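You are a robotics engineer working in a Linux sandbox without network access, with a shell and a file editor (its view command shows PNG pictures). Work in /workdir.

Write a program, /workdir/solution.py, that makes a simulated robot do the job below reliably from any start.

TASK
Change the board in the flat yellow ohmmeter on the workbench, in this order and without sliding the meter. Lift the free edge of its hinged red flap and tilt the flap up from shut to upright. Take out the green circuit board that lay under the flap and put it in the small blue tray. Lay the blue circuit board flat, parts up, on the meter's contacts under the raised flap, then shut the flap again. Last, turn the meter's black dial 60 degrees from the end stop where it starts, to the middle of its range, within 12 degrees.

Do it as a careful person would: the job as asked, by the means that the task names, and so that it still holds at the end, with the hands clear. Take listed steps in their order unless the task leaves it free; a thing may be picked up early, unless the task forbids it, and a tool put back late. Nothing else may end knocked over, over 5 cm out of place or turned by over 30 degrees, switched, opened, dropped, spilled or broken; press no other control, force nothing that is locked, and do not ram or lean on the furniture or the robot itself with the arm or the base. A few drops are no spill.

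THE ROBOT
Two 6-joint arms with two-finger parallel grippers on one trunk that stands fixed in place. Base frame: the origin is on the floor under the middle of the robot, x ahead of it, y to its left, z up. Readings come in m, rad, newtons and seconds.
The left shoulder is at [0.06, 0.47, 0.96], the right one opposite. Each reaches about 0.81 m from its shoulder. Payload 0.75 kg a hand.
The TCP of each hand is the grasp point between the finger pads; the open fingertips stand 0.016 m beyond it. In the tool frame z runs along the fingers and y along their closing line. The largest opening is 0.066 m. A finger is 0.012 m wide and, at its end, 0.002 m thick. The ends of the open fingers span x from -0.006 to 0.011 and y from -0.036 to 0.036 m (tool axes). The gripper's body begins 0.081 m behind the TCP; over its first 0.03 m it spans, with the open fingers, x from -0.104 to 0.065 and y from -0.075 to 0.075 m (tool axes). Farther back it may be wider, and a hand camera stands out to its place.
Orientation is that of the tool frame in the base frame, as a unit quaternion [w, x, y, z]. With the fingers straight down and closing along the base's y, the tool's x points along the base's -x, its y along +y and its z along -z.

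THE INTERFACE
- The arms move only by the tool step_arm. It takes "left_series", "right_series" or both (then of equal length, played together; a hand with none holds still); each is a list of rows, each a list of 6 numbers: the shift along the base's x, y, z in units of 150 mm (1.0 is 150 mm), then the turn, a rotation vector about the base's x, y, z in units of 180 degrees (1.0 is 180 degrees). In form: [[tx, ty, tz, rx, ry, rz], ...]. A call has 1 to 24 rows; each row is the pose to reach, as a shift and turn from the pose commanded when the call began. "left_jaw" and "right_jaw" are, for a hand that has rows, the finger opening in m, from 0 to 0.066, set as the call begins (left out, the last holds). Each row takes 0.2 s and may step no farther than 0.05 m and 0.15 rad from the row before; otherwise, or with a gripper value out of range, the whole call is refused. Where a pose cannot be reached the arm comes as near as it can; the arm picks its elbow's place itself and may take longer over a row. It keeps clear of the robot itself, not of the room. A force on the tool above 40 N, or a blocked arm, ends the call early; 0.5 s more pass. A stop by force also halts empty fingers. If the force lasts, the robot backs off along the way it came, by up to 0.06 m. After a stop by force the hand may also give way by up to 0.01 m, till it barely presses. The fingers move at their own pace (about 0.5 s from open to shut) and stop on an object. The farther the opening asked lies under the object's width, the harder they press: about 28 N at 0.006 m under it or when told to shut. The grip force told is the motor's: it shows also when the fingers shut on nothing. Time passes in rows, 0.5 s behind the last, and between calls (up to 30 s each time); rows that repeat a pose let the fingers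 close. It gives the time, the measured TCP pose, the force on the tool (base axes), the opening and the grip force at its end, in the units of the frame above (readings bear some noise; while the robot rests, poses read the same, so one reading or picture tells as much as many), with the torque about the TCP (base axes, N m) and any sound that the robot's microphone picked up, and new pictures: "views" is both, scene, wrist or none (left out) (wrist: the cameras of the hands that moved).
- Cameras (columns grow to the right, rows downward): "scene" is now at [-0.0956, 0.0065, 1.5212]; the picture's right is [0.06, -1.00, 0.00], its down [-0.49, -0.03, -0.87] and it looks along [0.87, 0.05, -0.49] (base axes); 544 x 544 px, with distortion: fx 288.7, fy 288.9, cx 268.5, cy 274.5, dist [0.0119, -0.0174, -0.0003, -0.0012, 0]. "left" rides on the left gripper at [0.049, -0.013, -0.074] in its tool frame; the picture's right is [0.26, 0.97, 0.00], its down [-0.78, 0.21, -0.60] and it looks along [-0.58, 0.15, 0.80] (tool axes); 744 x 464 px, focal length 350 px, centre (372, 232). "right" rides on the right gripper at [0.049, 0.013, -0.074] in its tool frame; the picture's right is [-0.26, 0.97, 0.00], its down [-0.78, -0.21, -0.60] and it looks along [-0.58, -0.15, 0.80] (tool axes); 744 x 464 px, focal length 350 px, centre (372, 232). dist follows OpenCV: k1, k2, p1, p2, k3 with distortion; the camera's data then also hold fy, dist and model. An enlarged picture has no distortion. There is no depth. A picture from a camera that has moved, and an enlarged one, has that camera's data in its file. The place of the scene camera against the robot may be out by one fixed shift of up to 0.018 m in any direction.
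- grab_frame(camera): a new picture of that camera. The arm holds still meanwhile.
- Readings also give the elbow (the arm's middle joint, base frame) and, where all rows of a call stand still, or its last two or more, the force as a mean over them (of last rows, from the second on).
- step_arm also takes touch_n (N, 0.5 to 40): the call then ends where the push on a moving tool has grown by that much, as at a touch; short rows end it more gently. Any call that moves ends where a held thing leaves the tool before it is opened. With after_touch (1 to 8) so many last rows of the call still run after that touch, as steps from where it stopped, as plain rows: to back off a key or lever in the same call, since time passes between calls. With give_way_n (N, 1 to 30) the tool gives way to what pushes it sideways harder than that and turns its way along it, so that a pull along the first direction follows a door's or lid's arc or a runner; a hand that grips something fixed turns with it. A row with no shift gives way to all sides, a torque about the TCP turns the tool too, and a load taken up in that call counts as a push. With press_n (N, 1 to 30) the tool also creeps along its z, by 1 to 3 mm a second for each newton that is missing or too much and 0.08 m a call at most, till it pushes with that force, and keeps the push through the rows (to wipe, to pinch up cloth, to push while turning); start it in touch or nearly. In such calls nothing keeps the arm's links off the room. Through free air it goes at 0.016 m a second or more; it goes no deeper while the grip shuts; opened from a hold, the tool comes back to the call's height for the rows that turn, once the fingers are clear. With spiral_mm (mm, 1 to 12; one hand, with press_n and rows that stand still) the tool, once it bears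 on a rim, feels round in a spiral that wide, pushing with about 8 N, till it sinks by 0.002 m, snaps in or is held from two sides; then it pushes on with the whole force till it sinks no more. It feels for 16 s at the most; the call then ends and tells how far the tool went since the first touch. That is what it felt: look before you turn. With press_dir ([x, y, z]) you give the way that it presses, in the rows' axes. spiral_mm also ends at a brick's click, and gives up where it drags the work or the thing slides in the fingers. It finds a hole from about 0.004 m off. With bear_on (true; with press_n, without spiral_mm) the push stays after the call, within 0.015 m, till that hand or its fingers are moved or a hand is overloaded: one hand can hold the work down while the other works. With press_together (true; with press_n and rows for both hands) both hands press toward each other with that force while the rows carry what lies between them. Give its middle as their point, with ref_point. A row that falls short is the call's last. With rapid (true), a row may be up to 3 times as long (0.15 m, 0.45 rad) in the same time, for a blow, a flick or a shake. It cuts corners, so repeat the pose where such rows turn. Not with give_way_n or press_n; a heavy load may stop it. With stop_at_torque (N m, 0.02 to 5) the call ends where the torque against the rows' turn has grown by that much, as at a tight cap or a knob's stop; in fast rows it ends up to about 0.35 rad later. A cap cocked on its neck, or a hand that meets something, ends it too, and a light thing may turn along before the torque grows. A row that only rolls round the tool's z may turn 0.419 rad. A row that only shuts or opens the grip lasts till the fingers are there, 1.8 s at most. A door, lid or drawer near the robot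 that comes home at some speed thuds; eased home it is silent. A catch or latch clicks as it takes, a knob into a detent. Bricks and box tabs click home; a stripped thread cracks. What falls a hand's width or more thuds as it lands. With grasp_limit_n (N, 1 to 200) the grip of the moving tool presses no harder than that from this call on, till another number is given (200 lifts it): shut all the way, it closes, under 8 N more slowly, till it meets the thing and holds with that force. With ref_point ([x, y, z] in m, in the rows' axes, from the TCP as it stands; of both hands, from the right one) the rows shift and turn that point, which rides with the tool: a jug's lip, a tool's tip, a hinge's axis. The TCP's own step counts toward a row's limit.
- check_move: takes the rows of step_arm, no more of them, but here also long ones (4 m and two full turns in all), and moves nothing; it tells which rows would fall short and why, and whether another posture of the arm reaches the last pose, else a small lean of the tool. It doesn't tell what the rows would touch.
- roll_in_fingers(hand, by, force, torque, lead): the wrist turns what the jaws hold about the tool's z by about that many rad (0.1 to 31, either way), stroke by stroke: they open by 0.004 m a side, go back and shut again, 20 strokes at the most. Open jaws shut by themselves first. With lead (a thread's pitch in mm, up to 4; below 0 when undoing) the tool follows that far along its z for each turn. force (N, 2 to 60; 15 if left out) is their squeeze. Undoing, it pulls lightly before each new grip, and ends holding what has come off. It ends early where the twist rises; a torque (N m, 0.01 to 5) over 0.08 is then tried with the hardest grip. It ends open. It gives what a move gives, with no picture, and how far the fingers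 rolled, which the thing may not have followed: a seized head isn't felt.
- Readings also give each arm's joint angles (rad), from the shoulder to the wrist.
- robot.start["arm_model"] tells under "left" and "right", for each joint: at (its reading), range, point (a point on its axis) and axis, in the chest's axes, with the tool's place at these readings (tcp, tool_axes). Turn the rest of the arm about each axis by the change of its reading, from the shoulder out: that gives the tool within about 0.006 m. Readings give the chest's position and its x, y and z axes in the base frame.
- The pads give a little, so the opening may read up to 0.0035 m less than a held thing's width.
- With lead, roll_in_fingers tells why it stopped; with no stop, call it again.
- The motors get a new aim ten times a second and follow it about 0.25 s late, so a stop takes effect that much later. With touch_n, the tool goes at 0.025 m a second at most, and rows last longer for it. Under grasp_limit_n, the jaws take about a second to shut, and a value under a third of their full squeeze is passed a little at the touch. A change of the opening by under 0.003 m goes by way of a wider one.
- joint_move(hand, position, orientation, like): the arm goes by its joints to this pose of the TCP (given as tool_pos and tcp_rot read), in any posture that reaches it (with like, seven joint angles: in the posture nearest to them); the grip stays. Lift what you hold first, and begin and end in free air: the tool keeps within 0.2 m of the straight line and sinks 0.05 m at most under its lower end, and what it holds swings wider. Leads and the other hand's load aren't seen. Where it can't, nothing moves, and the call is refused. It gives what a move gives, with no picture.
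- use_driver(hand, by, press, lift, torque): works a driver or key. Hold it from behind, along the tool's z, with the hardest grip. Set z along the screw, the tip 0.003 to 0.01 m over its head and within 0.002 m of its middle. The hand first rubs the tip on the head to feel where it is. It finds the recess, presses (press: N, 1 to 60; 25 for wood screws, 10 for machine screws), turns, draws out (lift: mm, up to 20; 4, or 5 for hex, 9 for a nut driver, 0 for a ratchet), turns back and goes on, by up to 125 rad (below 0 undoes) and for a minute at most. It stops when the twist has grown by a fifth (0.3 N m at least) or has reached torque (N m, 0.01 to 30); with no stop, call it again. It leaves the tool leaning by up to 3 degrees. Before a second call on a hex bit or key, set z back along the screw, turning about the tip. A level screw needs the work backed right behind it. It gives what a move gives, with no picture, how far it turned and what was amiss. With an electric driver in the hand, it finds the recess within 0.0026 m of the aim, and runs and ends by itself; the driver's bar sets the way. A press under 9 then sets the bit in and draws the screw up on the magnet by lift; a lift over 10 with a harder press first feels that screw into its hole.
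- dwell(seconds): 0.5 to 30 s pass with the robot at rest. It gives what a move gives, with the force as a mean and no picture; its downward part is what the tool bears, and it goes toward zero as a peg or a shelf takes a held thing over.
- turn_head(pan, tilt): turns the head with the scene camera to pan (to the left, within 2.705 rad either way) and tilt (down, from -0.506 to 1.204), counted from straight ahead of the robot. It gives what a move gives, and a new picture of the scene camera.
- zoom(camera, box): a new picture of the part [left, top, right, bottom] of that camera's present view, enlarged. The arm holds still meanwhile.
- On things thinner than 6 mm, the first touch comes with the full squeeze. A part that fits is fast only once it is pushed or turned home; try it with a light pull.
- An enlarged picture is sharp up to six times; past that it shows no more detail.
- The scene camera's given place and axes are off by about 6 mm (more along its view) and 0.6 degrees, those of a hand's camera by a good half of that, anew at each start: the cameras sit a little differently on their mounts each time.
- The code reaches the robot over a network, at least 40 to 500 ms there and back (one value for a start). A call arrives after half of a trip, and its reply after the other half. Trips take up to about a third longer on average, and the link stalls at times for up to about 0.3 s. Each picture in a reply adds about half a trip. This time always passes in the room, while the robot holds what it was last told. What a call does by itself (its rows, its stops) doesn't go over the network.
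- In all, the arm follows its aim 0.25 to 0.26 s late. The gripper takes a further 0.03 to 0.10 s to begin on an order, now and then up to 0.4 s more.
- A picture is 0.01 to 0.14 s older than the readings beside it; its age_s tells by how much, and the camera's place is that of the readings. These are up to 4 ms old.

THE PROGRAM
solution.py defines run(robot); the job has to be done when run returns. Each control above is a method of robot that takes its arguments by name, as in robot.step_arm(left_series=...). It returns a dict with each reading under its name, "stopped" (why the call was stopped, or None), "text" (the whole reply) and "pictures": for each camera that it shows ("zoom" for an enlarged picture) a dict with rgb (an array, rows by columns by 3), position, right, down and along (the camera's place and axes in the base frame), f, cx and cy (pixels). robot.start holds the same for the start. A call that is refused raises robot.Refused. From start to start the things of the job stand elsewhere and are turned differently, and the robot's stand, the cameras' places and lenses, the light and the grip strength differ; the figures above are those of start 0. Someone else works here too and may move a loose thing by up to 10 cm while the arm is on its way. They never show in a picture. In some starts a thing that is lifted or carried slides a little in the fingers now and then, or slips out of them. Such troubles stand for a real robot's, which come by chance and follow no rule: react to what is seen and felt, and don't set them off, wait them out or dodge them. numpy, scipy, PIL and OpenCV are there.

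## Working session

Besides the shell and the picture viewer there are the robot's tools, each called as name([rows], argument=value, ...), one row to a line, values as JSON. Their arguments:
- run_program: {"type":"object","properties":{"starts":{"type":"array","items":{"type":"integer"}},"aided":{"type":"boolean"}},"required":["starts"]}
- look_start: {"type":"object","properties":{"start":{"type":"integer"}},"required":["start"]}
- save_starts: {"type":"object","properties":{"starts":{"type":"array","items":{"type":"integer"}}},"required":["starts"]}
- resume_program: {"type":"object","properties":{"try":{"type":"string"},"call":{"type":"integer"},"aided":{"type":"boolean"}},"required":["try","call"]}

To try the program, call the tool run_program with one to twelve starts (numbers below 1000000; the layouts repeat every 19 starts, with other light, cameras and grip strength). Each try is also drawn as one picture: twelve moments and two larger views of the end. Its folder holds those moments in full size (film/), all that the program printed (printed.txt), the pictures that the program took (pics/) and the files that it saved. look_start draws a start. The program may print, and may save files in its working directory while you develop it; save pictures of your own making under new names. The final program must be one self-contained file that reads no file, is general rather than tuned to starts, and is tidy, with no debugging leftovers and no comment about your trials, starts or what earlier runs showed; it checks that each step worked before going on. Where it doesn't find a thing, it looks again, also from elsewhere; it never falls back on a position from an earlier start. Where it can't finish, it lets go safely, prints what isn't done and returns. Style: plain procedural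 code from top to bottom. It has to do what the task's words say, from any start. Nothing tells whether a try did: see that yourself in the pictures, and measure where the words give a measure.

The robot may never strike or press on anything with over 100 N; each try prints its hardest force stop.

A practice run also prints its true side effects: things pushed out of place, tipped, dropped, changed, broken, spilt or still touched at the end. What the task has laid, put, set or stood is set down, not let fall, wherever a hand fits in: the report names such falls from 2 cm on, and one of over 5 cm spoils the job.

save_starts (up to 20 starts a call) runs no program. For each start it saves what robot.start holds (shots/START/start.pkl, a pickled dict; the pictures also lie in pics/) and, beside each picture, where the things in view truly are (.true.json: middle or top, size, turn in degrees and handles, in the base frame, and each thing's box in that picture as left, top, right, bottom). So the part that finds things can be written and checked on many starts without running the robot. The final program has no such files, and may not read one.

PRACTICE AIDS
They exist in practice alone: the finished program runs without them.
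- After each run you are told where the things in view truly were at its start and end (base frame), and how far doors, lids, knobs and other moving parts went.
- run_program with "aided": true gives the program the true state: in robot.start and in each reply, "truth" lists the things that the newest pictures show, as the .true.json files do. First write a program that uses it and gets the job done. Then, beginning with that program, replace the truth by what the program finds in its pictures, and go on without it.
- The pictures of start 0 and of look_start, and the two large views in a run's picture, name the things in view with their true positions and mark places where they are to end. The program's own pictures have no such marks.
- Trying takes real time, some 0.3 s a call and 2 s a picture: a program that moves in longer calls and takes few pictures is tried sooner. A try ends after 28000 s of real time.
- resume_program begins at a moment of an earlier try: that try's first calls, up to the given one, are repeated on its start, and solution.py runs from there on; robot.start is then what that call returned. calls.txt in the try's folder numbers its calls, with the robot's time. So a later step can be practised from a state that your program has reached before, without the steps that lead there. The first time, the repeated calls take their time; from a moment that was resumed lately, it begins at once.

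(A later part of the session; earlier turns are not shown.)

```bash
cd /workdir && cat src/50_motion.py src/60_looking.py
```

```text
# ---------------------------------------------------------------- reach and clearance

CLUTTER_HEIGHT = 0.014


def other_hand(hand):
    return HANDS[1 - HANDS.index(hand)]


def strain(hand, *poses):
    """How awkward the worst of these tool poses is for an arm; inf if one is out of its reach."""
    worst = 0.0
    for T in poses:
        T = shifted(T, -world['pose'][hand + ' base'][:3, 3])
        reach = norm(wrist_offset(hand, T))
        q = joints_for(hand, T) if reach < WRIST_REACH else None
        if q is None or (q < JOINT_LOW).any() or (q > JOINT_HIGH).any():
            return np.inf
        worst = max(worst, max(0, (reach - 0.57) / 0.02) ** 2 + max(0, (0.45 - q[4]) / 0.2) ** 2)
    return worst


def obstacles(skip=()):
    """The bench and the things on it as boxes, but for the named things and pieces."""
    boxes = [(inv(locate('bench')), np.array([-9, -9, -1.0]), np.array([9, 9, 0.0]))] if 'bench' not in skip else []
    for name in THINGS:
        if name in skip or not known(name):
            continue
        T = locate(name)
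        groups = [(T, TRAY_WALLS if name == 'tray' else SHAPES[name])]
        if name == 'meter':
            groups.append((T @ flap_pose(world['flap']), FLAP_SHAPE))
        boxes += [(inv(frame), piece['points'].min(0), piece['points'].max(0))
                  for frame, pieces in groups for piece in pieces if piece['name'] not in skip]
    return boxes


def gap(points, boxes):
    """The least distance from points in the base frame to the boxes; below zero inside one."""
    least = np.inf
    for back, low, high in boxes:
        local = back[:3, :3] @ points.T + back[:3, 3:]
        outside = np.maximum(low[:, None] - local, local - high[:, None])
        distance = norm(np.maximum(outside, 0), axis=0) + np.minimum(np.maximum.reduce(outside), 0)
        least = min(least, distance.min())
    return least


def hand_gap(T, opening, boxes):
    return gap(apply(T, hand_points(round(opening / MM))), boxes)


def over_clutter(T):
    """How far the body of a hand stays above the small things that may lie about on the bench."""
    body = np.vstack([piece['points'] for piece in hand_shape(0)[4:]])
    return apply(inv(locate('bench')) @ T, body)[:, 2].min() - CLUTTER_HEIGHT


def gap_between_hands(T, opening, other_T, other_opening):
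    points = apply(inv(other_T) @ T, hand_points(round(opening / MM)))
    return min((piece['planes'][:, :3] @ points.T + piece['planes'][:, 3:]).max(0).min()
               for piece in hand_shape(round(other_opening / MM)))


def room_cost(room, wanted, least):
    """No cost with the wanted room, a growing one with less, and inf under the least."""
    return np.inf if room < least else 3 * max(0, (wanted - room) / (wanted - least)) ** 2


def cheapest(options, enough=40):
    """The best of (quick cost, function for a further cost, choice), as (cost, choice); (inf, None) if there is none."""
    best = (np.inf, None)
    for cost, further, choice in sorted(options, key=lambda option: option[0]):
        if cost >= best[0] or enough == 0:
            break
        cost += further()
        enough -= cost < np.inf
        if cost < best[0]:
            best = (cost, choice)
    return best


# ---------------------------------------------------------------- moving the arms

def load_of(hand):
    return next((name for name in BOARDS if known(name) and world['parent'][name] == hand), None)


def readings_for(hand, T):
    return joints_for(hand, inv(locate(hand + ' base')) @ T) - world['joint error'][hand]


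def lag(hand, q):
    """How far each joint's command has to lead its reading, while the angle falls and while it rises."""
    radius = norm(wrist_offset(hand, tool_pose(hand, q))[:2])
    falling = [-0.003, -0.0135 - 0.068 * radius, -0.016, -0.008, -0.008, -0.008]
    rising = [0.003, -0.004, 0.001, 0.008, 0.005, 0.008]
    return np.sort(np.array([falling, rising]) + world['lag'][hand], axis=0)


def jump(hand, q):
    """Go to these joint readings by the robot's own joint move, which also fixes the commanded pose anew."""
    command = q + lag(hand, q).mean(0)
    T = tool_pose(hand, command)
    x, y, z, w = Rotation.from_matrix(T[:3, :3]).as_quat().tolist()
    note(world['robot'].joint_move(hand=hand, position=T[:3, 3].tolist(), orientation=[w, x, y, z],
                                   like=np.insert(command * JOINT_SIGN[hand], 2, 0).tolist()))
    world['command'][hand] = command


def play(hand, commands, opening=None, **options):
    """Send joint commands as rows. Raises InterruptedError if the arm is stopped or falls short."""
    rows = []
    for a, b in zip([world['command'][hand]] + commands, commands):
        step = pose_step(inv(tool_pose(hand, a)) @ tool_pose(hand, b))
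        count = int(max(norm(step[3:]) / 0.045, norm(step[:3]) / 0.135)) + 1
        rows += [a + (b - a) * i / count for i in range(1, count + 1)]
    if opening is not None:
        options[hand + '_jaw'] = opening
    for first in range(0, len(rows), 24):
        origin = tool_pose(hand, world['command'][hand])
        targets = [tool_pose(hand, q) for q in rows[first:first + 24]]
        options[hand + '_series'] = [
            np.r_[(T[:3, 3] - origin[:3, 3]) / 0.15, pose_step(T @ inv(origin))[:3] / np.pi].tolist() for T in targets]
        reply = note(world['robot'].step_arm(**options))
        world['command'][hand] = rows[first:first + 24][-1]
        if reply['stopped'] or 'out of reach' in reply['text']:
            trace('stop', hand, reply)
            jump(hand, joint_readings(hand))
            raise InterruptedError(hand)


def follow(hand, path, opening=None, free=True):
    """Lead an arm through joint readings, allowing for the friction of its joints. Free moves teach that friction."""
    q = joint_readings(hand)
    lead = world['command'][hand] - q
    commands = []
    for target in path:
        falling, rising = lag(hand, target)
        lead = np.clip(lead + (rising - falling) * (target - q) / 0.002, falling, rising)
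        commands.append(target + lead)
        q = target
    play(hand, commands + commands[-1:], opening)
    if free:
        miss = np.clip(q - joint_readings(hand), -0.01, 0.01)
        world['lag'][hand] = np.clip(world['lag'][hand] + np.array([lead == falling, lead == rising]) * miss, -0.02, 0.02)
    trace('move', hand, q)


def glide(hand, *poses, stride=0.012, opening=None, free=True):
    """Move the tool along straight legs through these true poses, one stride in each row."""
    path = between([locate(hand), *poses], stride, 4 * stride)
    follow(hand, [readings_for(hand, T) for T in path], opening, free)


def close_in(hand, T, start, tolerance=0.0028):
    """Glide to a pose. Friction spoils small corrections, so after a miss go back to the start and come again."""
    for attempt in range(3):
        if attempt:
            glide(hand, start)
        glide(hand, T, stride=0.005)
        if norm(locate(hand)[:3, 3] - T[:3, 3]) < tolerance:
            return


def set_opening(hand, opening):
    """Move only the fingers, and give the opening that they come to."""
    play(hand, [world['command'][hand]] * 4, opening)
    return world['reply'][hand + '_opening']


def swing_path(hand, poses):
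    """Joint readings along legs that are straight in the joints."""
    marks = [joint_readings(hand)] + [readings_for(hand, T) for T in poses]
    path = []
    for a, b in zip(marks, marks[1:]):
        distance = norm(tool_pose(hand, a)[:3, 3] - tool_pose(hand, b)[:3, 3])
        count = int(max(distance / 0.028, np.abs(b - a).max() / 0.1)) + 1
        path += [a + (b - a) * i / count for i in range(1, count + 1)]
    return path


def travel(hand, goal, opening=WIDE_OPEN):
    """Take an empty hand to a pose in free air, by the shortest way that keeps clear."""
    start = locate(hand)
    boxes = obstacles()
    other = other_hand(hand), locate(other_hand(hand))

    def room(T):
        between_hands = gap_between_hands(T, opening, other[1], opening_mm(other[0]) * MM)
        return min(hand_gap(T, opening, boxes), between_hands)

    def drawn_in(T, rise, pull):
        outward = np.r_[wrist_offset(hand, T)[:2], 0]
        return shifted(T, rise * UP - pull * outward / norm(outward))

    wanted = min(0.025, room(start) - 0.003, room(goal) - 0.003)
    best = (-np.inf, None)
    for rise, pull in ((0, 0), (0.03, 0.02), (0.05, 0.06), (0.1, 0.1), (0.15, 0.15)):
        stations = [T for T in (drawn_in(start, rise, pull), drawn_in(goal, rise, pull)) if strain(hand, T) < np.inf]
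        path = swing_path(hand, stations * (rise > 0) + [goal])
        least = min(room(locate(hand + ' base') @ tool_pose(hand, q + world['joint error'][hand])) for q in path)
        best = max(best, (least, path), key=lambda entry: entry[0])
        if least >= wanted:
            break
    if best[0] < min(wanted, 0.003):
        raise RuntimeError(f'the {hand} hand finds no clear way')
    world['lag'][hand] *= 0.5
    follow(hand, best[1], opening)


def carry(hand, goal):
    """Take a held board to a pose, as low as the things on the way allow."""
    start = locate(hand)
    points = np.vstack([hand_points(opening_mm(hand)), apply(world['pose'][load_of(hand)], BOARD_POINTS)])
    boxes = obstacles(skip=(load_of(hand),))

    def room(*poses):
        return min(gap(apply(T, points), boxes) for T in [poses[0]] + between(poses, 0.008, 0.1))

    def further(first, second):
        if strain(hand, *between([start, first, second, goal], 0.012, 0.1)[1:]) == np.inf:
            return np.inf
        if any(room(end, station) < min(0.005, room(end) - 0.002) for end, station in ((start, first), (goal, second))):
            return np.inf
        return room_cost(room(first, second), 0.016, 0.005)

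    options = []
    for rise, pull in itertools.product((0, 0.008, 0.016, 0.03, 0.05), (0, 0.015, 0.03, 0.05)):
        height = max(start[2, 3], goal[2, 3]) + rise
        stations = [shifted(T, (height - T[2, 3]) * UP - pull * locate('meter')[:3, 0]) for T in (start, goal)]
        options.append((40 * rise + 30 * pull, functools.partial(further, *stations), stations))
    stations = cheapest(options)[1]
    if stations is None:
        raise RuntimeError(f'the {hand} hand finds no clear way for the board')
    glide(hand, *stations, goal, stride=0.015)


def rest_pose(hand):
    """Folded near its shoulder, out of the head's view of the work."""
    outward = 1 if hand == 'left' else -1
    facing = bearing(locate('head')[:3, 2])
    waist = facing + 0.15 * outward if outward * facing < 0.5 else facing - 1.3 * outward
    return tool_pose(hand, np.array([np.clip(waist, -0.6, 0.6), -0.55, 1.9, 0, 1.6, 0]))


def withdraw(hand):
    """Get a hand out of the way: to its rest or, with a board in it, some way up over the bench."""
    T = locate(hand)
    if load_of(hand) is not None:
        rise = locate('bench')[2, 3] + 0.13 - T[2, 3]
        if rise > 0.02 and strain(hand, shifted(T, rise * UP)) < np.inf:
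            glide(hand, shifted(T, rise * UP))
    elif norm(T[:3, 3] - rest_pose(hand)[:3, 3]) > 0.05:
        travel(hand, rest_pose(hand))


def get_clear(hand):
    """After a stop: lift a held board a little, or let go and draw the fingers back."""
    if load_of(hand) is not None and opening_mm(hand) >= 3:
        goal = shifted(locate(hand), 0.01 * UP)
    else:
        if load_of(hand) is not None:
            world['lost'].add(load_of(hand))
            attach(load_of(hand), 'bench', locate(load_of(hand)), LEANING)
        set_opening(hand, min(WIDE_OPEN, opening_mm(hand) * MM + 0.012))
        goal = backed_off(locate(hand), 0.04)
    glide(hand, goal, stride=0.008)


def attempt(action, *arguments):
    """Do an action. If an arm is stopped in it, get that arm clear; the caller then sees how things stand."""
    for _ in range(3):
        try:
            return action(*arguments)
        except InterruptedError as stop:
            action, arguments = get_clear, stop.args
    raise RuntimeError(f'the {arguments[0]} arm is stuck')


# ---------------------------------------------------------------- looking

def scene_view(place=None):
    """A picture of the scene camera, enlarged round a place if one is given."""
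    if place is None:
        return prepare(world['robot'].grab_frame(camera='scene')['pictures']['scene'], 'scene')
    lens = world['scene lens']
    seen = apply(inv(locate('scene camera')), place)
    half = max(0.16 * lens['f'] / seen[2], 45)
    x, y = np.clip(project(lens, seen), half, np.array(lens['rgb'].shape[1::-1]) - half).tolist()
    reply = world['robot'].zoom(camera='scene', box=[x - half, y - half, x + half, y + half])
    return prepare(reply['pictures']['zoom'], 'scene')


def hand_view(hand):
    """A picture of a hand's camera. Open fingers in it show how the camera sits on the hand."""
    play(hand, [world['command'][hand]], views='wrist')
    picture = world['reply']['pictures'][hand]
    if opening_mm(hand) > 60:
        sight(hand, prepare(picture, hand), GOOD_FIT)
    return prepare(picture, hand)


def look(hand, name):
    """Whether a thing shows where expected, to the hand's camera or else to the head's."""
    view = hand_view(hand)
    if name != 'meter':
        sight('meter', view)
    return sight(name, view) or sight(name, scene_view(locate(name)[:3, 3]))


def face(pan, tilt):
    picture = note(world['robot'].turn_head(pan=float(pan), tilt=float(tilt)))['pictures']['scene']
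    world['pose']['head'] = camera_pose(picture)
    world['scene lens'] = picture
    loosen('scene camera', (0.003,) * 3 + (0.004,) * 3)


def viewing_pose(hand, place, azimuth):
    """A tool pose from which the hand's camera sees a place from a good way off; None if there is none."""
    boxes = obstacles()
    options = []
    for tilt, turn, distance in itertools.product(rad([15, 25, 35]), rad([0, -20, 20]), (0.2, 0.25, 0.3)):
        axes = pointing(azimuth + turn, tilt)
        mount = world['pose'][hand + ' camera']
        T = pose(axes, place - axes @ apply(mount, distance * np.array([0, -0.35, 0.94])))
        options.append((strain(hand, T) + abs(turn) + 2 * tilt + 5 * distance,
                        lambda T=T: room_cost(hand_gap(T, WIDE_OPEN, boxes), 0.05, 0.025), T))
    return cheapest(options)[1]


def views_of(place):
    """Pictures of a place, the cheapest first: from the head, with the arms away, then from the free hands."""
    yield scene_view(place)
    for hand in HANDS:
        withdraw(hand)
    yield scene_view(place)
    for turn in rad([0, 30, -30]):
        for hand in sorted(HANDS, key=lambda hand: norm(place - SHOULDER[hand])):
            T = viewing_pose(hand, place, bearing(place - SHOULDER[hand]) + turn)
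            if T is not None and load_of(hand) is None and norm(place - SHOULDER[hand]) < 0.82:
                withdraw(other_hand(hand))
                travel(hand, T)
                yield hand_view(hand)


def find(name):
    """Search the bench for a thing: round where it was last, then wherever its colour shows, then from the hands."""
    places = [locate(name)[:3, 3]] if known(name) else []
    if places and spot(name, scene_view(places[0])):
        return
    for hand in HANDS:
        withdraw(hand)
    middle = locate('meter')[:3, 3] if known('meter') else apply(locate('head'), [0, 0, 0.9])
    blobs = sorted(blob_places(name, scene_view()), key=lambda place: norm(place - middle))
    views = []
    for place in places + blobs[:6]:
        views.append(scene_view(place))
        if spot(name, views[-1]):
            return
    if any(spot(name, view, thorough=True) for view in views[:2]):
        return
    places += [middle + side * locate('meter' if known('meter') else None)[:3, 1] for side in (0.2, -0.2, 0)]
    for place in places:
        for view in itertools.islice(views_of(place), 1, 4):
            if spot(name, view) or spot(name, view, thorough=True):
                return
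    raise RuntimeError(f'the {NOUN[name]} cannot be found')


def find_lost():
    for name in THINGS:
        if name in world['lost']:
            find(name)
            world['lost'].discard(name)


def flap_angle_in(view):
    """The angle at which the flap shows in a picture of the meter; None if it is hidden."""
    T = inv(locate(view['camera'])) @ locate('meter')
    others = SHAPES['meter'] + bystanders('meter', view)

    def fit(angle):
        pieces = [moved_part(piece, flap_pose(angle)) for piece in FLAP_SHAPE]
        points, normals, colours = outline(view, pieces, others, T, 4)
        if len(points) < 30:
            return 0.0, angle
        pixels = project(view, apply(T, points))
        miss, found = nearest_edges(view, view['free'], pixels, normals, colours, 5)
        return (found * np.exp(-0.5 * (miss / 2) ** 2)).sum() / (sample(view['free'], pixels).sum() + 10), angle

    rough = max(map(fit, rad(np.arange(0, 103, 3))))[1]
    share, angle = max(map(fit, rough + rad(np.arange(-2, 2.1, 0.5))))
    trace('flap', view, share, angle)
    return angle if share > 0.55 else None


def dial_angle_in(view):
    """Where the white mark on the knob points in the meter's frame; None if it does not show."""
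    T = inv(locate(view['camera'])) @ locate('meter')
    angles = rad(np.arange(-180, 180, 2))
    spokes = np.c_[np.cos(angles), np.sin(angles), 0 * angles][:, None] * np.linspace(0.005, 0.011, 7)[:, None]
    pixels = project(view, apply(T, spokes + np.r_[KNOB[:2], MARK_HEIGHT]))
    light = sample(view['smooth'][..., 1].copy(), pixels).mean(1)
    bright = np.maximum(light - (light.max() + np.median(light)) / 2, 0)
    pointer = bright @ np.exp(1j * angles) / (bright.sum() + 1e-9)
    trace('dial', view, light, pointer)
    if sample(view['free'], pixels).min() < 0.5 or light.max() < 1.6 * np.median(light) + 10 or abs(pointer) < 0.95:
        return None
    return np.angle(pointer)


def measure(what, angle_in):
    for view in views_of(locate('meter')[:3, 3]):
        angle = angle_in(view) if sight('meter', view) or spot('meter', view) else None
        if angle is not None:
            return angle
    raise RuntimeError(f'the {what} cannot be seen')


def measure_flap():
    world['flap sure'] = False
    world['flap'] = max(0.0, measure('flap', flap_angle_in))
    world['flap sure'] = True
    return world['flap']
```

```bash
cd /workdir && cat src/70_flap.py src/80_boards.py src/85_dial.py src/90_run.py
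```

```text
# ---------------------------------------------------------------- the flap
# It is led loosely between the fingers, not gripped, so that nothing tugs at the meter.

FORK_RADIUS = 0.072
FORK_DEPTH = 0.017
FORK_OPENING = 0.024
UPRIGHT = rad(93)


def fork_pose(angle, azimuth, tilt, flip):
    """A tool pose that reaches in from the side with a finger on each face of the flap."""
    flap = flap_pose(angle)
    along = pointing(azimuth, tilt)[:, 2]
    closing = flap[:3, 2] - (flap[:3, 2] @ along) * along
    closing *= flip / norm(closing)
    axes = np.c_[np.cross(closing, along), closing, along]
    middle = apply(flap, [-FORK_RADIUS, np.sign(along[1]) * (FORK_DEPTH / 2 - 0.014), 0])
    tip = middle + along * FORK_DEPTH / 2 / abs(along[1])
    return locate('meter') @ pose(axes, tip - axes @ [0.0034, 0, 0.016])


def fork_slack(angle, azimuth, tilt, flip):
    """The angle by which the flap trails the middle of the fork."""
    along = pointing(azimuth, tilt)[:, 2]
    sine = abs(flap_pose(angle)[:3, 2] @ along)
    return (FORK_OPENING * np.sqrt(1 - sine ** 2) - FORK_DEPTH * sine / abs(along[1]) - 0.006) / 2 / FORK_RADIUS


def plan_fork():
    boxes = obstacles(skip=('flap', 'tab', 'foot'))
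    options = []
    for hand, side, azimuth, tilt, flip in itertools.product(
            HANDS, (1, -1), rad(np.arange(50, 91, 5)), rad(np.arange(55, 81, 5)), (1, -1)):
        fork = (side * azimuth, tilt, flip)
        arc = [fork_pose(angle, *fork) for angle in rad(np.linspace(-6, 99, 8))]
        poses = [backed_off(arc[0], 0.05)] + arc + [backed_off(arc[-1], 0.05)]
        cost = strain(hand, *poses)
        if cost < np.inf and np.abs(np.diff([joints_for(hand, T) for T in poses], axis=0)).max() < 0.8:
            cost += room_cost(min(fork_slack(angle, *fork) for angle in (0, UPRIGHT)), rad(4.5), rad(0.5))
            options.append((cost, lambda poses=poses: room_cost(
                min(hand_gap(T, FORK_OPENING, boxes) for T in poses), 0.016, 0.004), (hand, fork)))
    plan = cheapest(options)[1]
    if plan is None:
        raise RuntimeError('the flap is out of reach')
    return plan


def swing_flap(goal):
    hand, fork = plan_fork()
    start = world['flap']
    withdraw(other_hand(hand))
    travel(hand, backed_off(fork_pose(start, *fork), 0.06))
    if not look(hand, 'meter'):
        return
    glide(hand, backed_off(fork_pose(start, *fork), 0.04), opening=FORK_OPENING + 0.004 + 0.012 * np.sin(start))
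    if not look(hand, 'meter'):
        return
    close_in(hand, backed_off(fork_pose(start, *fork), 0.025), backed_off(fork_pose(start, *fork), 0.04), 0.004)
    glide(hand, fork_pose(start, *fork), stride=0.008)
    end = goal + np.sign(goal - start) * fork_slack(goal, *fork) - rad(2) * (goal == 0)
    arc = np.linspace(start, end, int(abs(end - start) / rad(5)) + 2)
    glide(hand, *[fork_pose(angle, *fork) for angle in arc], opening=FORK_OPENING, free=False)
    world['flap'], world['flap sure'] = goal, False
    glide(hand, fork_pose(goal, *fork), opening=FORK_OPENING + 0.004 + 0.012 * np.sin(goal), free=False)
    glide(hand, backed_off(fork_pose(goal, *fork), 0.06))


def set_flap(goal, tolerance):
    for swings in range(6):
        if abs(measure_flap() - goal) <= tolerance:
            return
        if swings < 5:
            attempt(swing_flap, goal)
    raise RuntimeError(f"the flap stays at {np.degrees(world['flap']):.0f} degrees")


# ---------------------------------------------------------------- the boards
# A board is taken by its capacitor, which can be gripped from any side. Where that arm cannot reach the goal,
# the other hand takes it over by its edges. A grip is a tool pose in the board's frame.

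GOAL = {'green': 'tray', 'blue': 'meter'}
TILTS = rad(np.arange(25, 62, 4))
IN_HAND = (0.04, 0.04, 0.06, 0.0015, 0.0015, 0.0015)
GRIP_POINT = np.array([6, 0, 13]) * MM
LAID = (0.01, 0.01, 0.08, 0.003, 0.003, 0.0007)


def capacitor_grip(azimuth, tilt):
    axes = pointing(azimuth, tilt)
    return pose(axes, CAPACITOR + 0.002 * UP - axes @ FINGER_CORNER)


def edge_grip(azimuth, tilt):
    axes = pointing(azimuth, tilt)
    return pose(axes, np.array([-0.016 * np.cos(azimuth), 0, -0.0035]) - axes @ FINGER_CORNER)


def loose_opening(grip):
    """The opening at which a grip just lets go."""
    by_capacitor = norm(apply(grip, FINGER_CORNER) - CAPACITOR) < 0.014
    return 0.022 if by_capacitor else 0.056


def tilt_cost(tilt):
    return ((tilt - rad(33)) / rad(18)) ** 2


def resting_places(name):
    """The poses that a board may be let go in, each with a cost for being askew, off centre or not quite down."""
    support = locate(GOAL[name])
    if name == 'blue':
        return [(0, support @ pose(rot_z(yaw), PAD)) for yaw in rad([-90, 90])]
    return [(3 * wrap(yaw, np.pi / 2) ** 2 + 50 * abs(shift) + 300 * lift,
             support @ pose(rot_z(yaw), TRAY_FLOOR) @ pose(position=(shift, 0, lift)))
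            for yaw, shift, lift in itertools.product(rad(np.arange(0, 360, 7.5)), (-0.006, 0, 0.006), (0, 0.004, 0.008))]


def parking_places(name):
    """Poses on the pad for changing the grip on a board, each with a cost for the turn that is then left to do."""
    period = np.pi if name == 'blue' else 2 * np.pi
    return [(4 * abs(wrap(yaw + np.pi / 2, period)), locate('meter') @ pose(rot_z(yaw), PAD - (0.01, 0, 0)))
            for yaw in rad(np.arange(0, 360, 10))]


def plan_laying(name, hand, grip, places):
    """The best of these places to let go of a board in this grip, as (cost, pose)."""
    boxes = obstacles(skip=(name, 'bench', 'pad'))
    under = max(0, -apply(grip, FINGER_CORNER)[2]) * UP

    def further(board):
        T = board @ grip
        cost = strain(hand, T, backed_off(T, 0.05), shifted(T, 0.04 * UP))
        if cost == np.inf:
            return cost
        room = min(hand_gap(T, loose_opening(grip), boxes), gap(apply(board, BOARD_POINTS + 0.004 * UP), boxes))
        return cost + room_cost(room, 0.006, 0.002)

    wrists = np.array([board for _, board in places]) @ backed_off(grip, HAND_LENGTH)[:, 3]
    near = norm(wrists[:, :3] - SHOULDER[hand], axis=1) < WRIST_REACH + 0.01
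    places = [(cost, shifted(board, under)) for cost, board in itertools.compress(places, near)]
    return cheapest([(cost, functools.partial(further, board), board) for cost, board in places])


def edge_grips(name, hand):
    """The edge grips in which a hand can take a board to its goal, with their costs."""
    places = resting_places(name)
    grips = [(tilt_cost(tilt), edge_grip(azimuth, tilt)) for azimuth in (0, np.pi) for tilt in TILTS]
    grips = [(cost + plan_laying(name, hand, grip, places)[0], grip) for cost, grip in grips]
    return [(cost, grip) for cost, grip in grips if cost < np.inf]


def plan_meeting(name, giver, grip, taker_grips):
    """Where to hold a board for the other hand, low over the bench, as (cost, (board pose, the taker's grip))."""
    taker = other_hand(giver)
    taker_grips = [(cost + room_cost(gap_between_hands(taken, WIDE_OPEN, grip, loose_opening(grip)), 0.022, 0.008), taken)
                   for cost, taken in taker_grips]
    taker_grips = sorted((entry for entry in taker_grips if entry[0] < np.inf), key=lambda entry: entry[0])[:2]
    boxes = obstacles(skip=(name,))
    meter = locate('meter')

    def further(board, taken):
        room = gap(apply(board, BOARD_POINTS), boxes)
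        room = min(room, hand_gap(board @ grip, 0.022, boxes)) if room > 0.01 else room
        room = min(room, hand_gap(board @ taken, WIDE_OPEN, boxes)) if room > 0.01 else room
        return room_cost(room, 0.018, 0.01)

    options = []
    for back, side, lean, heading in itertools.product(
            (-0.03, -0.01), np.arange(-0.06, 0.22, 0.02), rad([0, 12, 24]), rad([40, 50, 60, 70] if taker_grips else [])):
        yaw = heading * (1 if giver == 'right' else -1) - bearing(grip[:3, 2])
        board = pose(rot_y(-lean) @ rot_z(yaw), apply(meter, (back, side, 0.07)))
        giver_cost = strain(giver, board @ grip, backed_off(board @ grip, 0.05))
        for cost, taken in taker_grips if giver_cost < np.inf else []:
            cost += giver_cost + strain(taker, board @ taken, backed_off(board @ taken, 0.06)) - 20 * back + 2 * lean
            for rise in (-0.03, -0.015, 0, 0.015):
                raised = shifted(board, rise * UP)
                options.append((cost + 30 * rise + 1, functools.partial(further, raised, taken), (raised, taken)))
    return cheapest(options, 8)


def plan_pick(name, board, onward):
    """The best way to take a board from this pose, as (cost, (hand, grip)); onward gives the cost of what follows."""
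    boxes = obstacles(skip=(name, 'bench', 'pad'))

    def further(hand, grip):
        T = board @ grip
        cost = room_cost(min(hand_gap(T, loose_opening(grip), boxes), over_clutter(T)), 0.006, 0.002)
        return cost + onward(hand, grip) if cost < np.inf else cost

    options = []
    for hand, azimuth, tilt in itertools.product(HANDS, rad(np.arange(0, 360, 5)), TILTS):
        grip = capacitor_grip(azimuth, tilt)
        T = board @ grip
        cost = strain(hand, T, backed_off(T, 0.05), shifted(T, 0.03 * UP)) + tilt_cost(tilt)
        options.append((cost, functools.partial(further, hand, grip), (hand, grip)))
    return cheapest(options)


def plan_route(name, board):
    """The pick that brings a board from this pose to its goal: at one go, else by both hands, else by way of the pad."""
    places = resting_places(name)
    plan = plan_pick(name, board, lambda hand, grip: plan_laying(name, hand, grip, places)[0])
    if plan[1] is None:
        grips = {hand: edge_grips(name, other_hand(hand)) for hand in HANDS}
        plan = plan_pick(name, board, lambda hand, grip: plan_meeting(name, hand, grip, grips[hand])[0])
    if plan[1] is None:
        places = parking_places(name)
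        plan = plan_pick(name, board, lambda hand, grip: plan_laying(name, hand, grip, places)[0])
    return plan


def take(hand, name, grip):
    attach(name, hand, locate(name), IN_HAND)
    world['level'] = grip[2, :3]
    world['lost'].discard(name)


def turned_in_hand(board, turn):
    return pose(position=GRIP_POINT) @ small_pose(np.r_[turn, 0, 0, 0]) @ pose(position=-GRIP_POINT) @ board


def grip_of(name):
    """The tool's pose on a held board. A sag does not count, since the board rights itself as it is set down."""
    board = world['pose'][name]
    axis = np.cross(board[:3, 2], world['level'])
    return inv(turned_in_hand(board, axis / (norm(axis) + 1e-9) * np.arctan2(norm(axis), board[:3, 2] @ world['level'])))


def holds(hand, name):
    """Whether the board is still between the fingers. How it sits there is measured anew."""
    view = hand_view(hand)
    if opening_mm(hand) < 3:
        return False
    loosen(name, IN_HAND)
    sight('meter', view)
    if not sight(name, view, GOOD_FIT):
        board = inv(grip_of(name))
        guesses = [locate(hand) @ turned_in_hand(turned_in_hand(board, yaw * world['level']), (0, sag, 0))
                   for yaw in rad(np.arange(-30, 31, 10)) for sag in rad(np.arange(-48, 49, 8))]
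        discover(name, view, hand, guesses, 1.5 * np.array(IN_HAND), FAIR_FIT)
        sight(name, scene_view(locate(name)[:3, 3]), GOOD_FIT)
    return True


def sits_firm(hand, name):
    before = world['pose'][name]
    return holds(hand, name) and norm(pose_step(inv(before) @ world['pose'][name])[:3]) < rad(6)


def make_room(hand, place):
    if norm(locate(hand)[:3, 3] - place) < 0.2:
        withdraw(hand)


def pick(name, hand, grip):
    world['lost'].add(name)
    withdraw(other_hand(hand))
    travel(hand, backed_off(locate(name) @ grip, 0.05))
    if not look(hand, name):
        return
    glide(hand, backed_off(locate(name) @ grip, 0.015), opening=loose_opening(grip))
    if look(hand, name):
        close_in(hand, locate(name) @ grip, backed_off(locate(name) @ grip, 0.015))
        if 0.003 < set_opening(hand, 0) < 0.01:
            take(hand, name, grip)
            glide(hand, shifted(locate(hand), 0.012 * UP), stride=0.004)
            return
        set_opening(hand, loose_opening(grip))
    glide(hand, backed_off(locate(hand), 0.05))


def hand_over(name, giver, board, taken):
    taker = other_hand(giver)
    make_room(taker, board[:3, 3])
    carry(giver, board @ inv(world['pose'][name]))
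    if not sits_firm(giver, name):
        return
    travel(taker, backed_off(locate(name) @ taken, 0.06))
    if not sits_firm(giver, name) or not look(taker, name):
        return
    glide(taker, backed_off(locate(name) @ taken, 0.025), stride=0.008)
    if look(taker, name):
        close_in(taker, locate(name) @ taken, backed_off(locate(name) @ taken, 0.025))
        if 0.044 < set_opening(taker, 0) < 0.054:
            take(taker, name, taken)
            set_opening(giver, 0.022)
            glide(giver, backed_off(locate(giver), 0.06), stride=0.008)
            return
        set_opening(taker, WIDE_OPEN)
    glide(taker, backed_off(locate(taker), 0.05))


def lay(name, hand, board, support):
    """Set the held board down at this pose on its support, let go and back away."""
    local = inv(locate(support)) @ board
    floor = (TRAY_FLOOR if support == 'tray' else PAD)[2]
    sag = -apply(grip_of(name) @ world['pose'][name], BOARD_POINTS)[:, 2].min()
    hover = sag + (0.042 - local[2, 3] if support == 'tray' else 0.02)

    def target(height):
        return shifted(locate(support) @ local @ grip_of(name), height * UP)

    make_room(other_hand(hand), board[:3, 3])
    carry(hand, target(hover))
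    if not sits_firm(hand, name):
        return
    if not any([sight(support, view) for view in (scene_view(board[:3, 3]), hand_view(hand))]):
        world['lost'].add(support)
        return
    glide(hand, target(hover - 0.005), target(0.007), stride=0.005)
    glide(hand, target(0), stride=0.003, free=False)
    set_opening(hand, loose_opening(grip_of(name)))
    attach(name, support, shifted(locate(support) @ local, (floor - local[2, 3]) * UP), LAID)
    world['lost'].add(name)
    glide(hand, backed_off(locate(hand), 0.05), stride=0.008)
    if look(hand, name):
        world['lost'].discard(name)


def in_place(name, slack=1.0):
    board = inv(locate(GOAL[name])) @ locate(name)
    if name == 'green':
        return (np.abs(apply(board, SHAPES[name][0]['points'])) < (0.055, 0.05, 0.02)).all()
    centred = (np.abs(board[:3, 3] - PAD) < slack * np.array([0.005, 0.005, 0.003])).all()
    return centred and abs(board[0, 0]) < slack * 0.14 and board[2, 2] > 0.995


def advance(name):
    """Do what comes next for a board that is not yet in place."""
    hand = world['parent'][name]
    trace('state', name, hand)
    if hand not in HANDS:
        plan = plan_route(name, locate(name))[1]
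        if plan is None:
            raise RuntimeError(f'the {NOUN[name]} is out of reach')
        pick(name, *plan)
    elif not holds(hand, name):
        get_clear(hand)
    elif (board := plan_laying(name, hand, grip_of(name), resting_places(name))[1]) is not None:
        lay(name, hand, board, GOAL[name])
    elif (meeting := plan_meeting(name, hand, inv(world['pose'][name]), edge_grips(name, other_hand(hand)))[1]) is not None:
        hand_over(name, hand, *meeting)
    elif (board := plan_laying(name, hand, grip_of(name), parking_places(name))[1]) is not None:
        lay(name, hand, board, 'meter')
    else:
        raise RuntimeError(f'the {NOUN[name]} has no way on')


def move_board(name):
    for turn in range(24):
        attempt(find_lost)
        if not world['lost'] and world['parent'][name] not in HANDS and in_place(name, 1 + turn / 24):
            return
        attempt(advance, name)
    raise RuntimeError(f'the {NOUN[name]} does not get into place')


# ---------------------------------------------------------------- the dial
# Its mark sweeps from 60 degrees left of the meter's x axis to 60 degrees right of it.

DIAL_MIDDLE = 0.0
KNOB_OPENING = 0.044


def knob_pose(azimuth, tilt):
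    axes = pointing(azimuth, tilt)
    return locate('meter') @ pose(axes, KNOB - axes @ [0.0034, 0, 0.007])


def plan_stroke(turn):
    """A grip on the knob for as much of this turn as one stroke can do: (hand, azimuth, tilt, the stroke's turn)."""
    boxes = obstacles(skip=('knob', 'stem', 'body', 'display'))
    options = []
    for hand, azimuth, tilt, strokes in itertools.product(HANDS, rad(np.arange(-180, 180, 5)), TILTS, (1, 2, 3)):
        arc = [knob_pose(azimuth + share * turn / strokes, tilt) for share in np.linspace(0, 1, 4)]
        poses = arc + [backed_off(arc[0], 0.05), backed_off(arc[-1], 0.05)]
        options.append((strain(hand, *poses) + tilt_cost(tilt) / 2 + 2 * strokes, lambda poses=poses: room_cost(
            min(hand_gap(T, KNOB_OPENING, boxes) for T in poses), 0.014, 0.005), (hand, azimuth, tilt, turn / strokes)))
    plan = cheapest(options)[1]
    if plan is None:
        raise RuntimeError('the dial is out of reach')
    return plan


def stroke_dial(turn):
    hand, azimuth, tilt, turn = plan_stroke(turn)
    withdraw(other_hand(hand))
    travel(hand, backed_off(knob_pose(azimuth, tilt), 0.05))
    if not look(hand, 'meter'):
        return
    glide(hand, backed_off(knob_pose(azimuth, tilt), 0.02), opening=KNOB_OPENING)
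    if not look(hand, 'meter'):
        return
    close_in(hand, knob_pose(azimuth, tilt), backed_off(knob_pose(azimuth, tilt), 0.02), 0.002)
    if 0.022 < set_opening(hand, 0) < 0.032:
        arc = azimuth + np.linspace(0, turn, int(abs(turn) / rad(3)) + 2)[1:]
        glide(hand, *[knob_pose(angle, tilt) for angle in arc], stride=0.015, free=False)
    set_opening(hand, KNOB_OPENING)
    glide(hand, backed_off(locate(hand), 0.05), stride=0.01)


def set_dial(goal):
    for strokes in range(7):
        turn = wrap(goal - measure('dial', dial_angle_in))
        if abs(turn) < rad(5 if strokes < 4 else 9):
            return
        if strokes < 6:
            attempt(stroke_dial, turn)
    raise RuntimeError(f'the dial stays {abs(np.degrees(turn)):.0f} degrees off')


# ---------------------------------------------------------------- the job

def survey():
    start = world['reply']
    face(start['head pan, tilt'][0], 0.75)
    for hand in HANDS:
        jump(hand, readings_for(hand, rest_pose(hand)))
    find('meter')
    to_meter = locate('meter')[:3, 3] - locate('head')[:3, 3]
    face(bearing(to_meter), np.arctan2(-to_meter[2], norm(to_meter[:2])))
    attach('green', 'meter', locate('meter') @ pose(rot_z(-np.pi / 2), PAD), (0.004, 0.004, 0.05, 0.003, 0.003, 0.0003))
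    find('tray')
    find('blue')




def check_all():
    """Draw both hands back and look the finished work over."""
    for hand in HANDS:
        attempt(withdraw, hand)
    if measure_flap() > rad(4):
        raise RuntimeError('the flap is not shut')
    if abs(wrap(measure('dial', dial_angle_in) - DIAL_MIDDLE)) > rad(10):
        raise RuntimeError('the dial is off the middle')
    for name in BOARDS:
        view = scene_view(locate(name)[:3, 3])
        if not (sight(name, view) or spot(name, view)) or not in_place(name, 2):
            raise RuntimeError(f'the {NOUN[name]} does not show in its place')


def let_go(hand):
    """Set down what a hand still holds where it is, and draw the hand back."""
    name = load_of(hand)
    if name is not None and opening_mm(hand) >= 3:
        height = locate(name)[2, 3] - locate('bench')[2, 3] - support_level(locate(name)[:3, 3])
        glide(hand, shifted(locate(hand), -height * UP), stride=0.004, free=False)
        attach(name, 'bench', locate(name), LEANING)
    if name is not None or opening_mm(hand) < 60:
        get_clear(hand)
    withdraw(hand)


def run(robot):
    steps = [('find the things', survey),
             ('raise the flap', lambda: set_flap(UPRIGHT, rad(7))),
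             ('put the green board in the tray', lambda: move_board('green')),
             ('lay the blue board on the contacts', lambda: move_board('blue')),
             ('shut the flap', lambda: set_flap(0.0, rad(2.5))),
             ('turn the dial', lambda: set_dial(DIAL_MIDDLE)),
             ('confirm the result', check_all)]
    begin(robot)
    for number, (_, step) in enumerate(steps):
        try:
            step()
            trace('done', number)
        except (RuntimeError, InterruptedError, robot.Refused) as trouble:
            print(f"Stopped: {trouble}. Not done: {', '.join(words for words, _ in steps[number:])}.")
            break
    else:
        print('The board is changed and the dial is set.')
        return
    for hand in HANDS:
        try:
            attempt(let_go, hand)
        except (RuntimeError, robot.Refused) as trouble:
            print(f'The {hand} hand could not be drawn back: {trouble}.')
```

```bash
cd /workdir && cat dev/tail.py dev/full.py dev/build.py dev/lg.sh dev/replay.py dev/lib.py dev/p1.py dev/p2.py dev/e3.py dev/layouts.py; nproc; ls runs
```

```text
# ================= dev only
import pickle, time, os
np.set_printoptions(precision=1,suppress=True,linewidth=170)
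DEV={'n':0,'log':[],'k':0}
def overlay(name,view,T):
    im=view['rgb'][...,::-1].copy()
    P=outline(view,pieces_of(name)[:4] if name in HANDS else pieces_of(name),[] if name in HANDS else bystanders(name,view),T,3)[0]
    if len(P):
      for u in project(view,apply(T,P)):
        if abs(u).max()<5000: cv2.circle(im,(int(round(u[0])),int(round(u[1]))),0,(255,255,0),-1)
    return im
LOGF=[]
def log(*a):
    if not LOGF: LOGF.append(open('log.txt','w'))
    print('[%d]'%DEV['n'],*a,file=LOGF[0],flush=True)
def trace(kind,*a):
    if kind=='sight':
        name,view,T,share,surprise,step=a
        log('  sight %-6s %-13s share %.2f surprise %.1f'%(name,view['camera'],share,surprise),step*1000)
        if name not in HANDS: cv2.imwrite('o%03d_%s_%s.jpg'%(DEV['n'],name,view['camera'][0]),overlay(name,view,T))
    elif kind=='move':
        hand,q=a; r=world['reply']
        log('move',hand,'at',locate(hand)[:3,3]*1000,'miss',(tool_pose(hand,joint_readings(hand))[:3,3]-tool_pose(hand,q)[:3,3])*1000,'dq',(joint_readings(hand)-q)*1000,'F',r[hand+'_contact_force'],'open',r[hand+'_opening'])
    elif kind=='stop': log('STOP',a[0],a[1]['stopped'],a[1]['text'][:300]); print('STOP',DEV['n'],a[1]['stopped'])
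    elif kind=='flap': log('  flap share %.2f angle %.1f'%(a[1],np.degrees(a[2])))
    elif kind=='dial': log('  dial max %.0f med %.0f conc %.2f angle %.1f'%(a[1].max(),np.median(a[1]),abs(a[2]),np.degrees(np.angle(a[2]))))
    elif kind=='done': snap('step%d'%a[0])
    else: log(kind,*a)
class Rec:
    def __init__(s,r): s.r=r; s.start=r.start; s.Refused=r.Refused
    def __getattr__(s,k):
        def f(**a):
            o=getattr(s.r,k)(**a); DEV['n']+=1; DEV['log'].append((k,a,o))
            for l in o['text'].split('\n'):
                if any(w in l for w in('sound','left the','slip','itself','short')): log('TEXT',l)
            return o
        return f
def show():
    log(*['%s@%s %s y%d t%d'%(n,world['parent'][n],np.round(locate(n)[:3,3]*1000).astype(int),np.degrees(bearing(locate(n)[:3,0])),np.degrees(np.arccos(min(1,locate(n)[2,2])))) for n in THINGS if known(n)])
def snap(tag):
    show(); log('SNAP',tag); pickle.dump((DEV['n'],{k:v for k,v in world.items() if k!='robot'}),open('snap_%s.pkl'%tag,'wb'))
def restore(robot,path):
    DEV['n'],w=pickle.load(open(path,'rb')); world.clear(); world.update(w); world['robot']=robot
def devrun(robot,body):
    robot=Rec(robot)
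    try: body(robot)
    finally:
        pickle.dump((robot.start,DEV['log']),open('calls.pkl','wb')); print('calls',DEV['n'],'cpu',round(time.process_time()))
body=run
def run(robot): devrun(robot,body)
import sys,glob
src=''.join(open(f).read() for f in sorted(glob.glob('/workdir/src/*.py')))
for f in sys.argv[1:]: src+='\n\n'+open(f).read()
open('/workdir/solution.py','w').write(src.rstrip('\n')+'\n')
#!/bin/bash
# usage: lg.sh rundir [from [to]]
sed -e 's/ dq .* F / F /' -e 's/\[array.*//' -e 's/ camera */ /' -e 's/  */ /g' /workdir/runs/$1/log.txt | awk -v a=${2:-0} -v b=${3:-9999} '{n=substr($1,2)+0} n>=a&&n<=b' | cut -c1-${W:-170}
"""Replays a recorded try offline: the same program, fed the recorded replies."""
import sys,pickle,glob,os
def load(run,src=None):
    d=glob.glob('/workdir/runs/%s*'%run)[0]; g={'__name__':'x'}
    exec(compile(open(src or d+'/solution.py').read(),'solution.py','exec'),g)
    start,L=pickle.load(open(d+'/calls.pkl','rb'))
    class Done(BaseException): pass
    class R:
        Refused=type('Refused',(Exception,),{})
        def __init__(s,stop): s.start=start; s.i=0; s.stop=stop
        def __getattr__(s,k):
            def f(**a):
                if s.i>=len(L) or g['DEV']['n']>=s.stop: raise Done()
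                kk,aa,o=L[s.i]; s.i+=1; assert kk==k,(s.i,kk,k); return o
            return f
    def go(stop):
        os.makedirs('/tmp/rp',exist_ok=True); os.chdir('/tmp/rp')
        try: g['body'](g['Rec'](R(stop)))
        except Done: pass
        os.chdir('/workdir')
    return g,go,L
import glob,pickle,time,sys
for f in sorted(glob.glob('/workdir/src/*.py')): exec(compile(open(f).read(),f,'exec'),globals())
np.set_printoptions(precision=1,suppress=True,linewidth=170)
IMS=[]
def overlay(name,view,T,scale=1):
    im=cv2.resize(view['rgb'],None,fx=scale,fy=scale,interpolation=cv2.INTER_CUBIC)[...,::-1].copy()
    P=outline(view,pieces_of(name)[:4] if name in HANDS else pieces_of(name),[] if name in HANDS else bystanders(name,view),T,3)[0]
    if len(P):
      for u in (project(view,apply(T,P))+.5)*scale-.5:
        if abs(u).max()<5000: cv2.circle(im,(int(round(u[0])),int(round(u[1]))),0 if scale<2 else 1,(255,255,0),-1)
    return im
def trace(kind,name,view,T,share,surprise,step):
    print('  %-6s %-13s share %.2f surprise %.1f'%(name,view['camera'],share,surprise),step*1000)
    im=overlay(name,view,T); cv2.putText(im,'%d %s %.2f'%(len(IMS),name,share),(3,14),0,0.5,(255,255,255),1); IMS.append(im)
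def sheet(idx,cols=3,scale=0.7,out='/tmp/a.png'):
    ims=[]
    for i in idx:
        c=np.zeros((464,744,3),np.uint8); im=IMS[i]
        if im.shape[0]>464: im=cv2.resize(im,(464,464),interpolation=cv2.INTER_AREA)
        c[:im.shape[0],:im.shape[1]]=im; ims.append(cv2.resize(c,None,fx=scale,fy=scale,interpolation=cv2.INTER_AREA))
    while len(ims)%cols: ims.append(ims[0]*0)
    cv2.imwrite(out,np.vstack([np.hstack(ims[j:j+cols]) for j in range(0,len(ims),cols)]))
class Obj: pass
exec(open('/workdir/dev/lib.py').read())
sys.path.insert(0,'dev'); from layouts import truth
def setup(i):
    r=Obj(); r.start=pickle.load(open(f'shots/{i}/start.pkl','rb')); begin(r); T=truth(i)
    yaw=rad(T['green']['yaw']-90) if 'green' in T else rad(T['ohmmeter']['yaw']+90)
    if 'ohmmeter' in T: c=np.array(T['ohmmeter']['centre'][:2]); yaw=rad(T['ohmmeter']['yaw']+90)
    else: c=np.array(T['green']['centre'][:2])+[0,0.05]; yaw=0
    attach('meter','bench',pose(rot_z(yaw),[*c,0.8]),LYING); attach('green','meter',locate('meter')@pose(rot_z(-np.pi/2),PAD),LYING)
    attach('tray','bench',pose(rot_z(rad(T['parts tray']['yaw'])),[*T['parts tray']['centre'][:2],0.8]),LYING)
    attach('blue','bench',pose(rot_z(rad(T['blue']['yaw'])),[*T['blue']['centre'][:2],0.8]),LYING)
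if __name__=='__main__':
  for i in range(19):
    setup(i); t=time.time(); h,f=plan_fork(); world['flap']=UPRIGHT
    b=obstacles(skip=('flap','tab'))
    hand,grip=cheapest(picks('green',locate('green')))
    print(i,h,np.degrees(f[:2]),f[2],'%.1f'%(hand_gap(fork_pose(rad(-6),*f),FORK_OPENING,b)*1000),[joints_for(h,fork_pose(a,*f)).round(1).tolist() for a in(0,UPRIGHT)],hand,round(np.degrees(bearing(grip[:3,2]))-90),round(np.degrees(np.arccos(-grip[2,2]))),'%.1fs'%(time.time()-t))
__name__='x'; exec(open('/workdir/dev/p1.py').read())
def desc(T): return '%d/%d'%(round(np.degrees(wrap(bearing(T[:3,2])))),round(np.degrees(np.arccos(-T[2,2]))))
for i in (map(int,sys.argv[1:]) if sys.argv[1:] else range(19)):
    setup(i); world['flap']=UPRIGHT; o=[str(i)]
    for name in BOARDS:
        t=time.time(); c,p=plan_route(name,locate(name))
        if p is None: o.append(name+' NONE %.0fs'%(time.time()-t)); continue
        h,g=p; o.append('| %s %s c%.1f'%(h,desc(locate(name)@g),c))
        b=plan_laying(name,h,g,resting_places(name))[1]
        if b is None:
            b,g2=plan_meeting(name,h,g,edge_grips(name,other_hand(h)))[1]; o.append('meet %s lean %d %s %s gap %.0f'%(np.round((inv(locate('meter'))@b)[:3,3]*1000).astype(int),np.degrees(np.arccos(min(1,b[2,2]))),desc(b@g),desc(b@g2),1000*gap_between_hands(g2,WIDE_OPEN,g,0.022))); h=other_hand(h); g=g2
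            b=plan_laying(name,h,g,resting_places(name))[1]
        o.append('lay %s z%.0f room %.0f %.0fs'%(desc(b@g),b[2,3]*1000-800,1000*hand_gap(b@g,loose_opening(g),obstacles(skip=(name,'bench','pad','body'))),time.time()-t))
        attach(name,GOAL[name],b,LAID)
    print(*o,flush=True)
def body(robot):
    restore(robot,'/workdir/runs/009_start0/snap_green.pkl')
    find('blue'); show()
    move_board('blue'); snap('blue')
    set_flap(0,rad(3)); snap('shut')
    set_dial(0); snap('dial')
    for hand in HANDS: withdraw(hand)
    scene_view(locate('meter')[:3,3])
def run(robot): devrun(robot,body)
import json,pickle,numpy as np,glob
def truth(i):
    T={}
    for f in sorted(glob.glob(f'shots/{i}/pics/*.true.json')):
        for t in json.load(open(f))['things']:
            n=t['name']
            if n=='circuit board': n='green' if t['centre'][2]>0.83 else 'blue'
            T[n]=t
    return T
if __name__=='__main__':
  for i in range(19):
    T=truth(i); s=pickle.load(open(f'shots/{i}/start.pkl','rb'))
    f=lambda n:'%s(%.3f %.3f %4d)'%(n[:5],*T[n]['centre'][:2],T[n]['yaw']) if n in T else n[:5]+' none'
    print(i,f('ohmmeter'),f('parts tray'),f('blue'),f('battery'),np.round(s['left_tool_pos'],2),np.round(s['right_tool_pos'],2),s.get('head pan, tilt'))
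  print(s.keys())
2
002_start1
003_start0
004_start0
005_start0
006_start0
007_start0
008_start0
009_start0
010_start0
011_start1
011_start15
011_start18
011_start2
```

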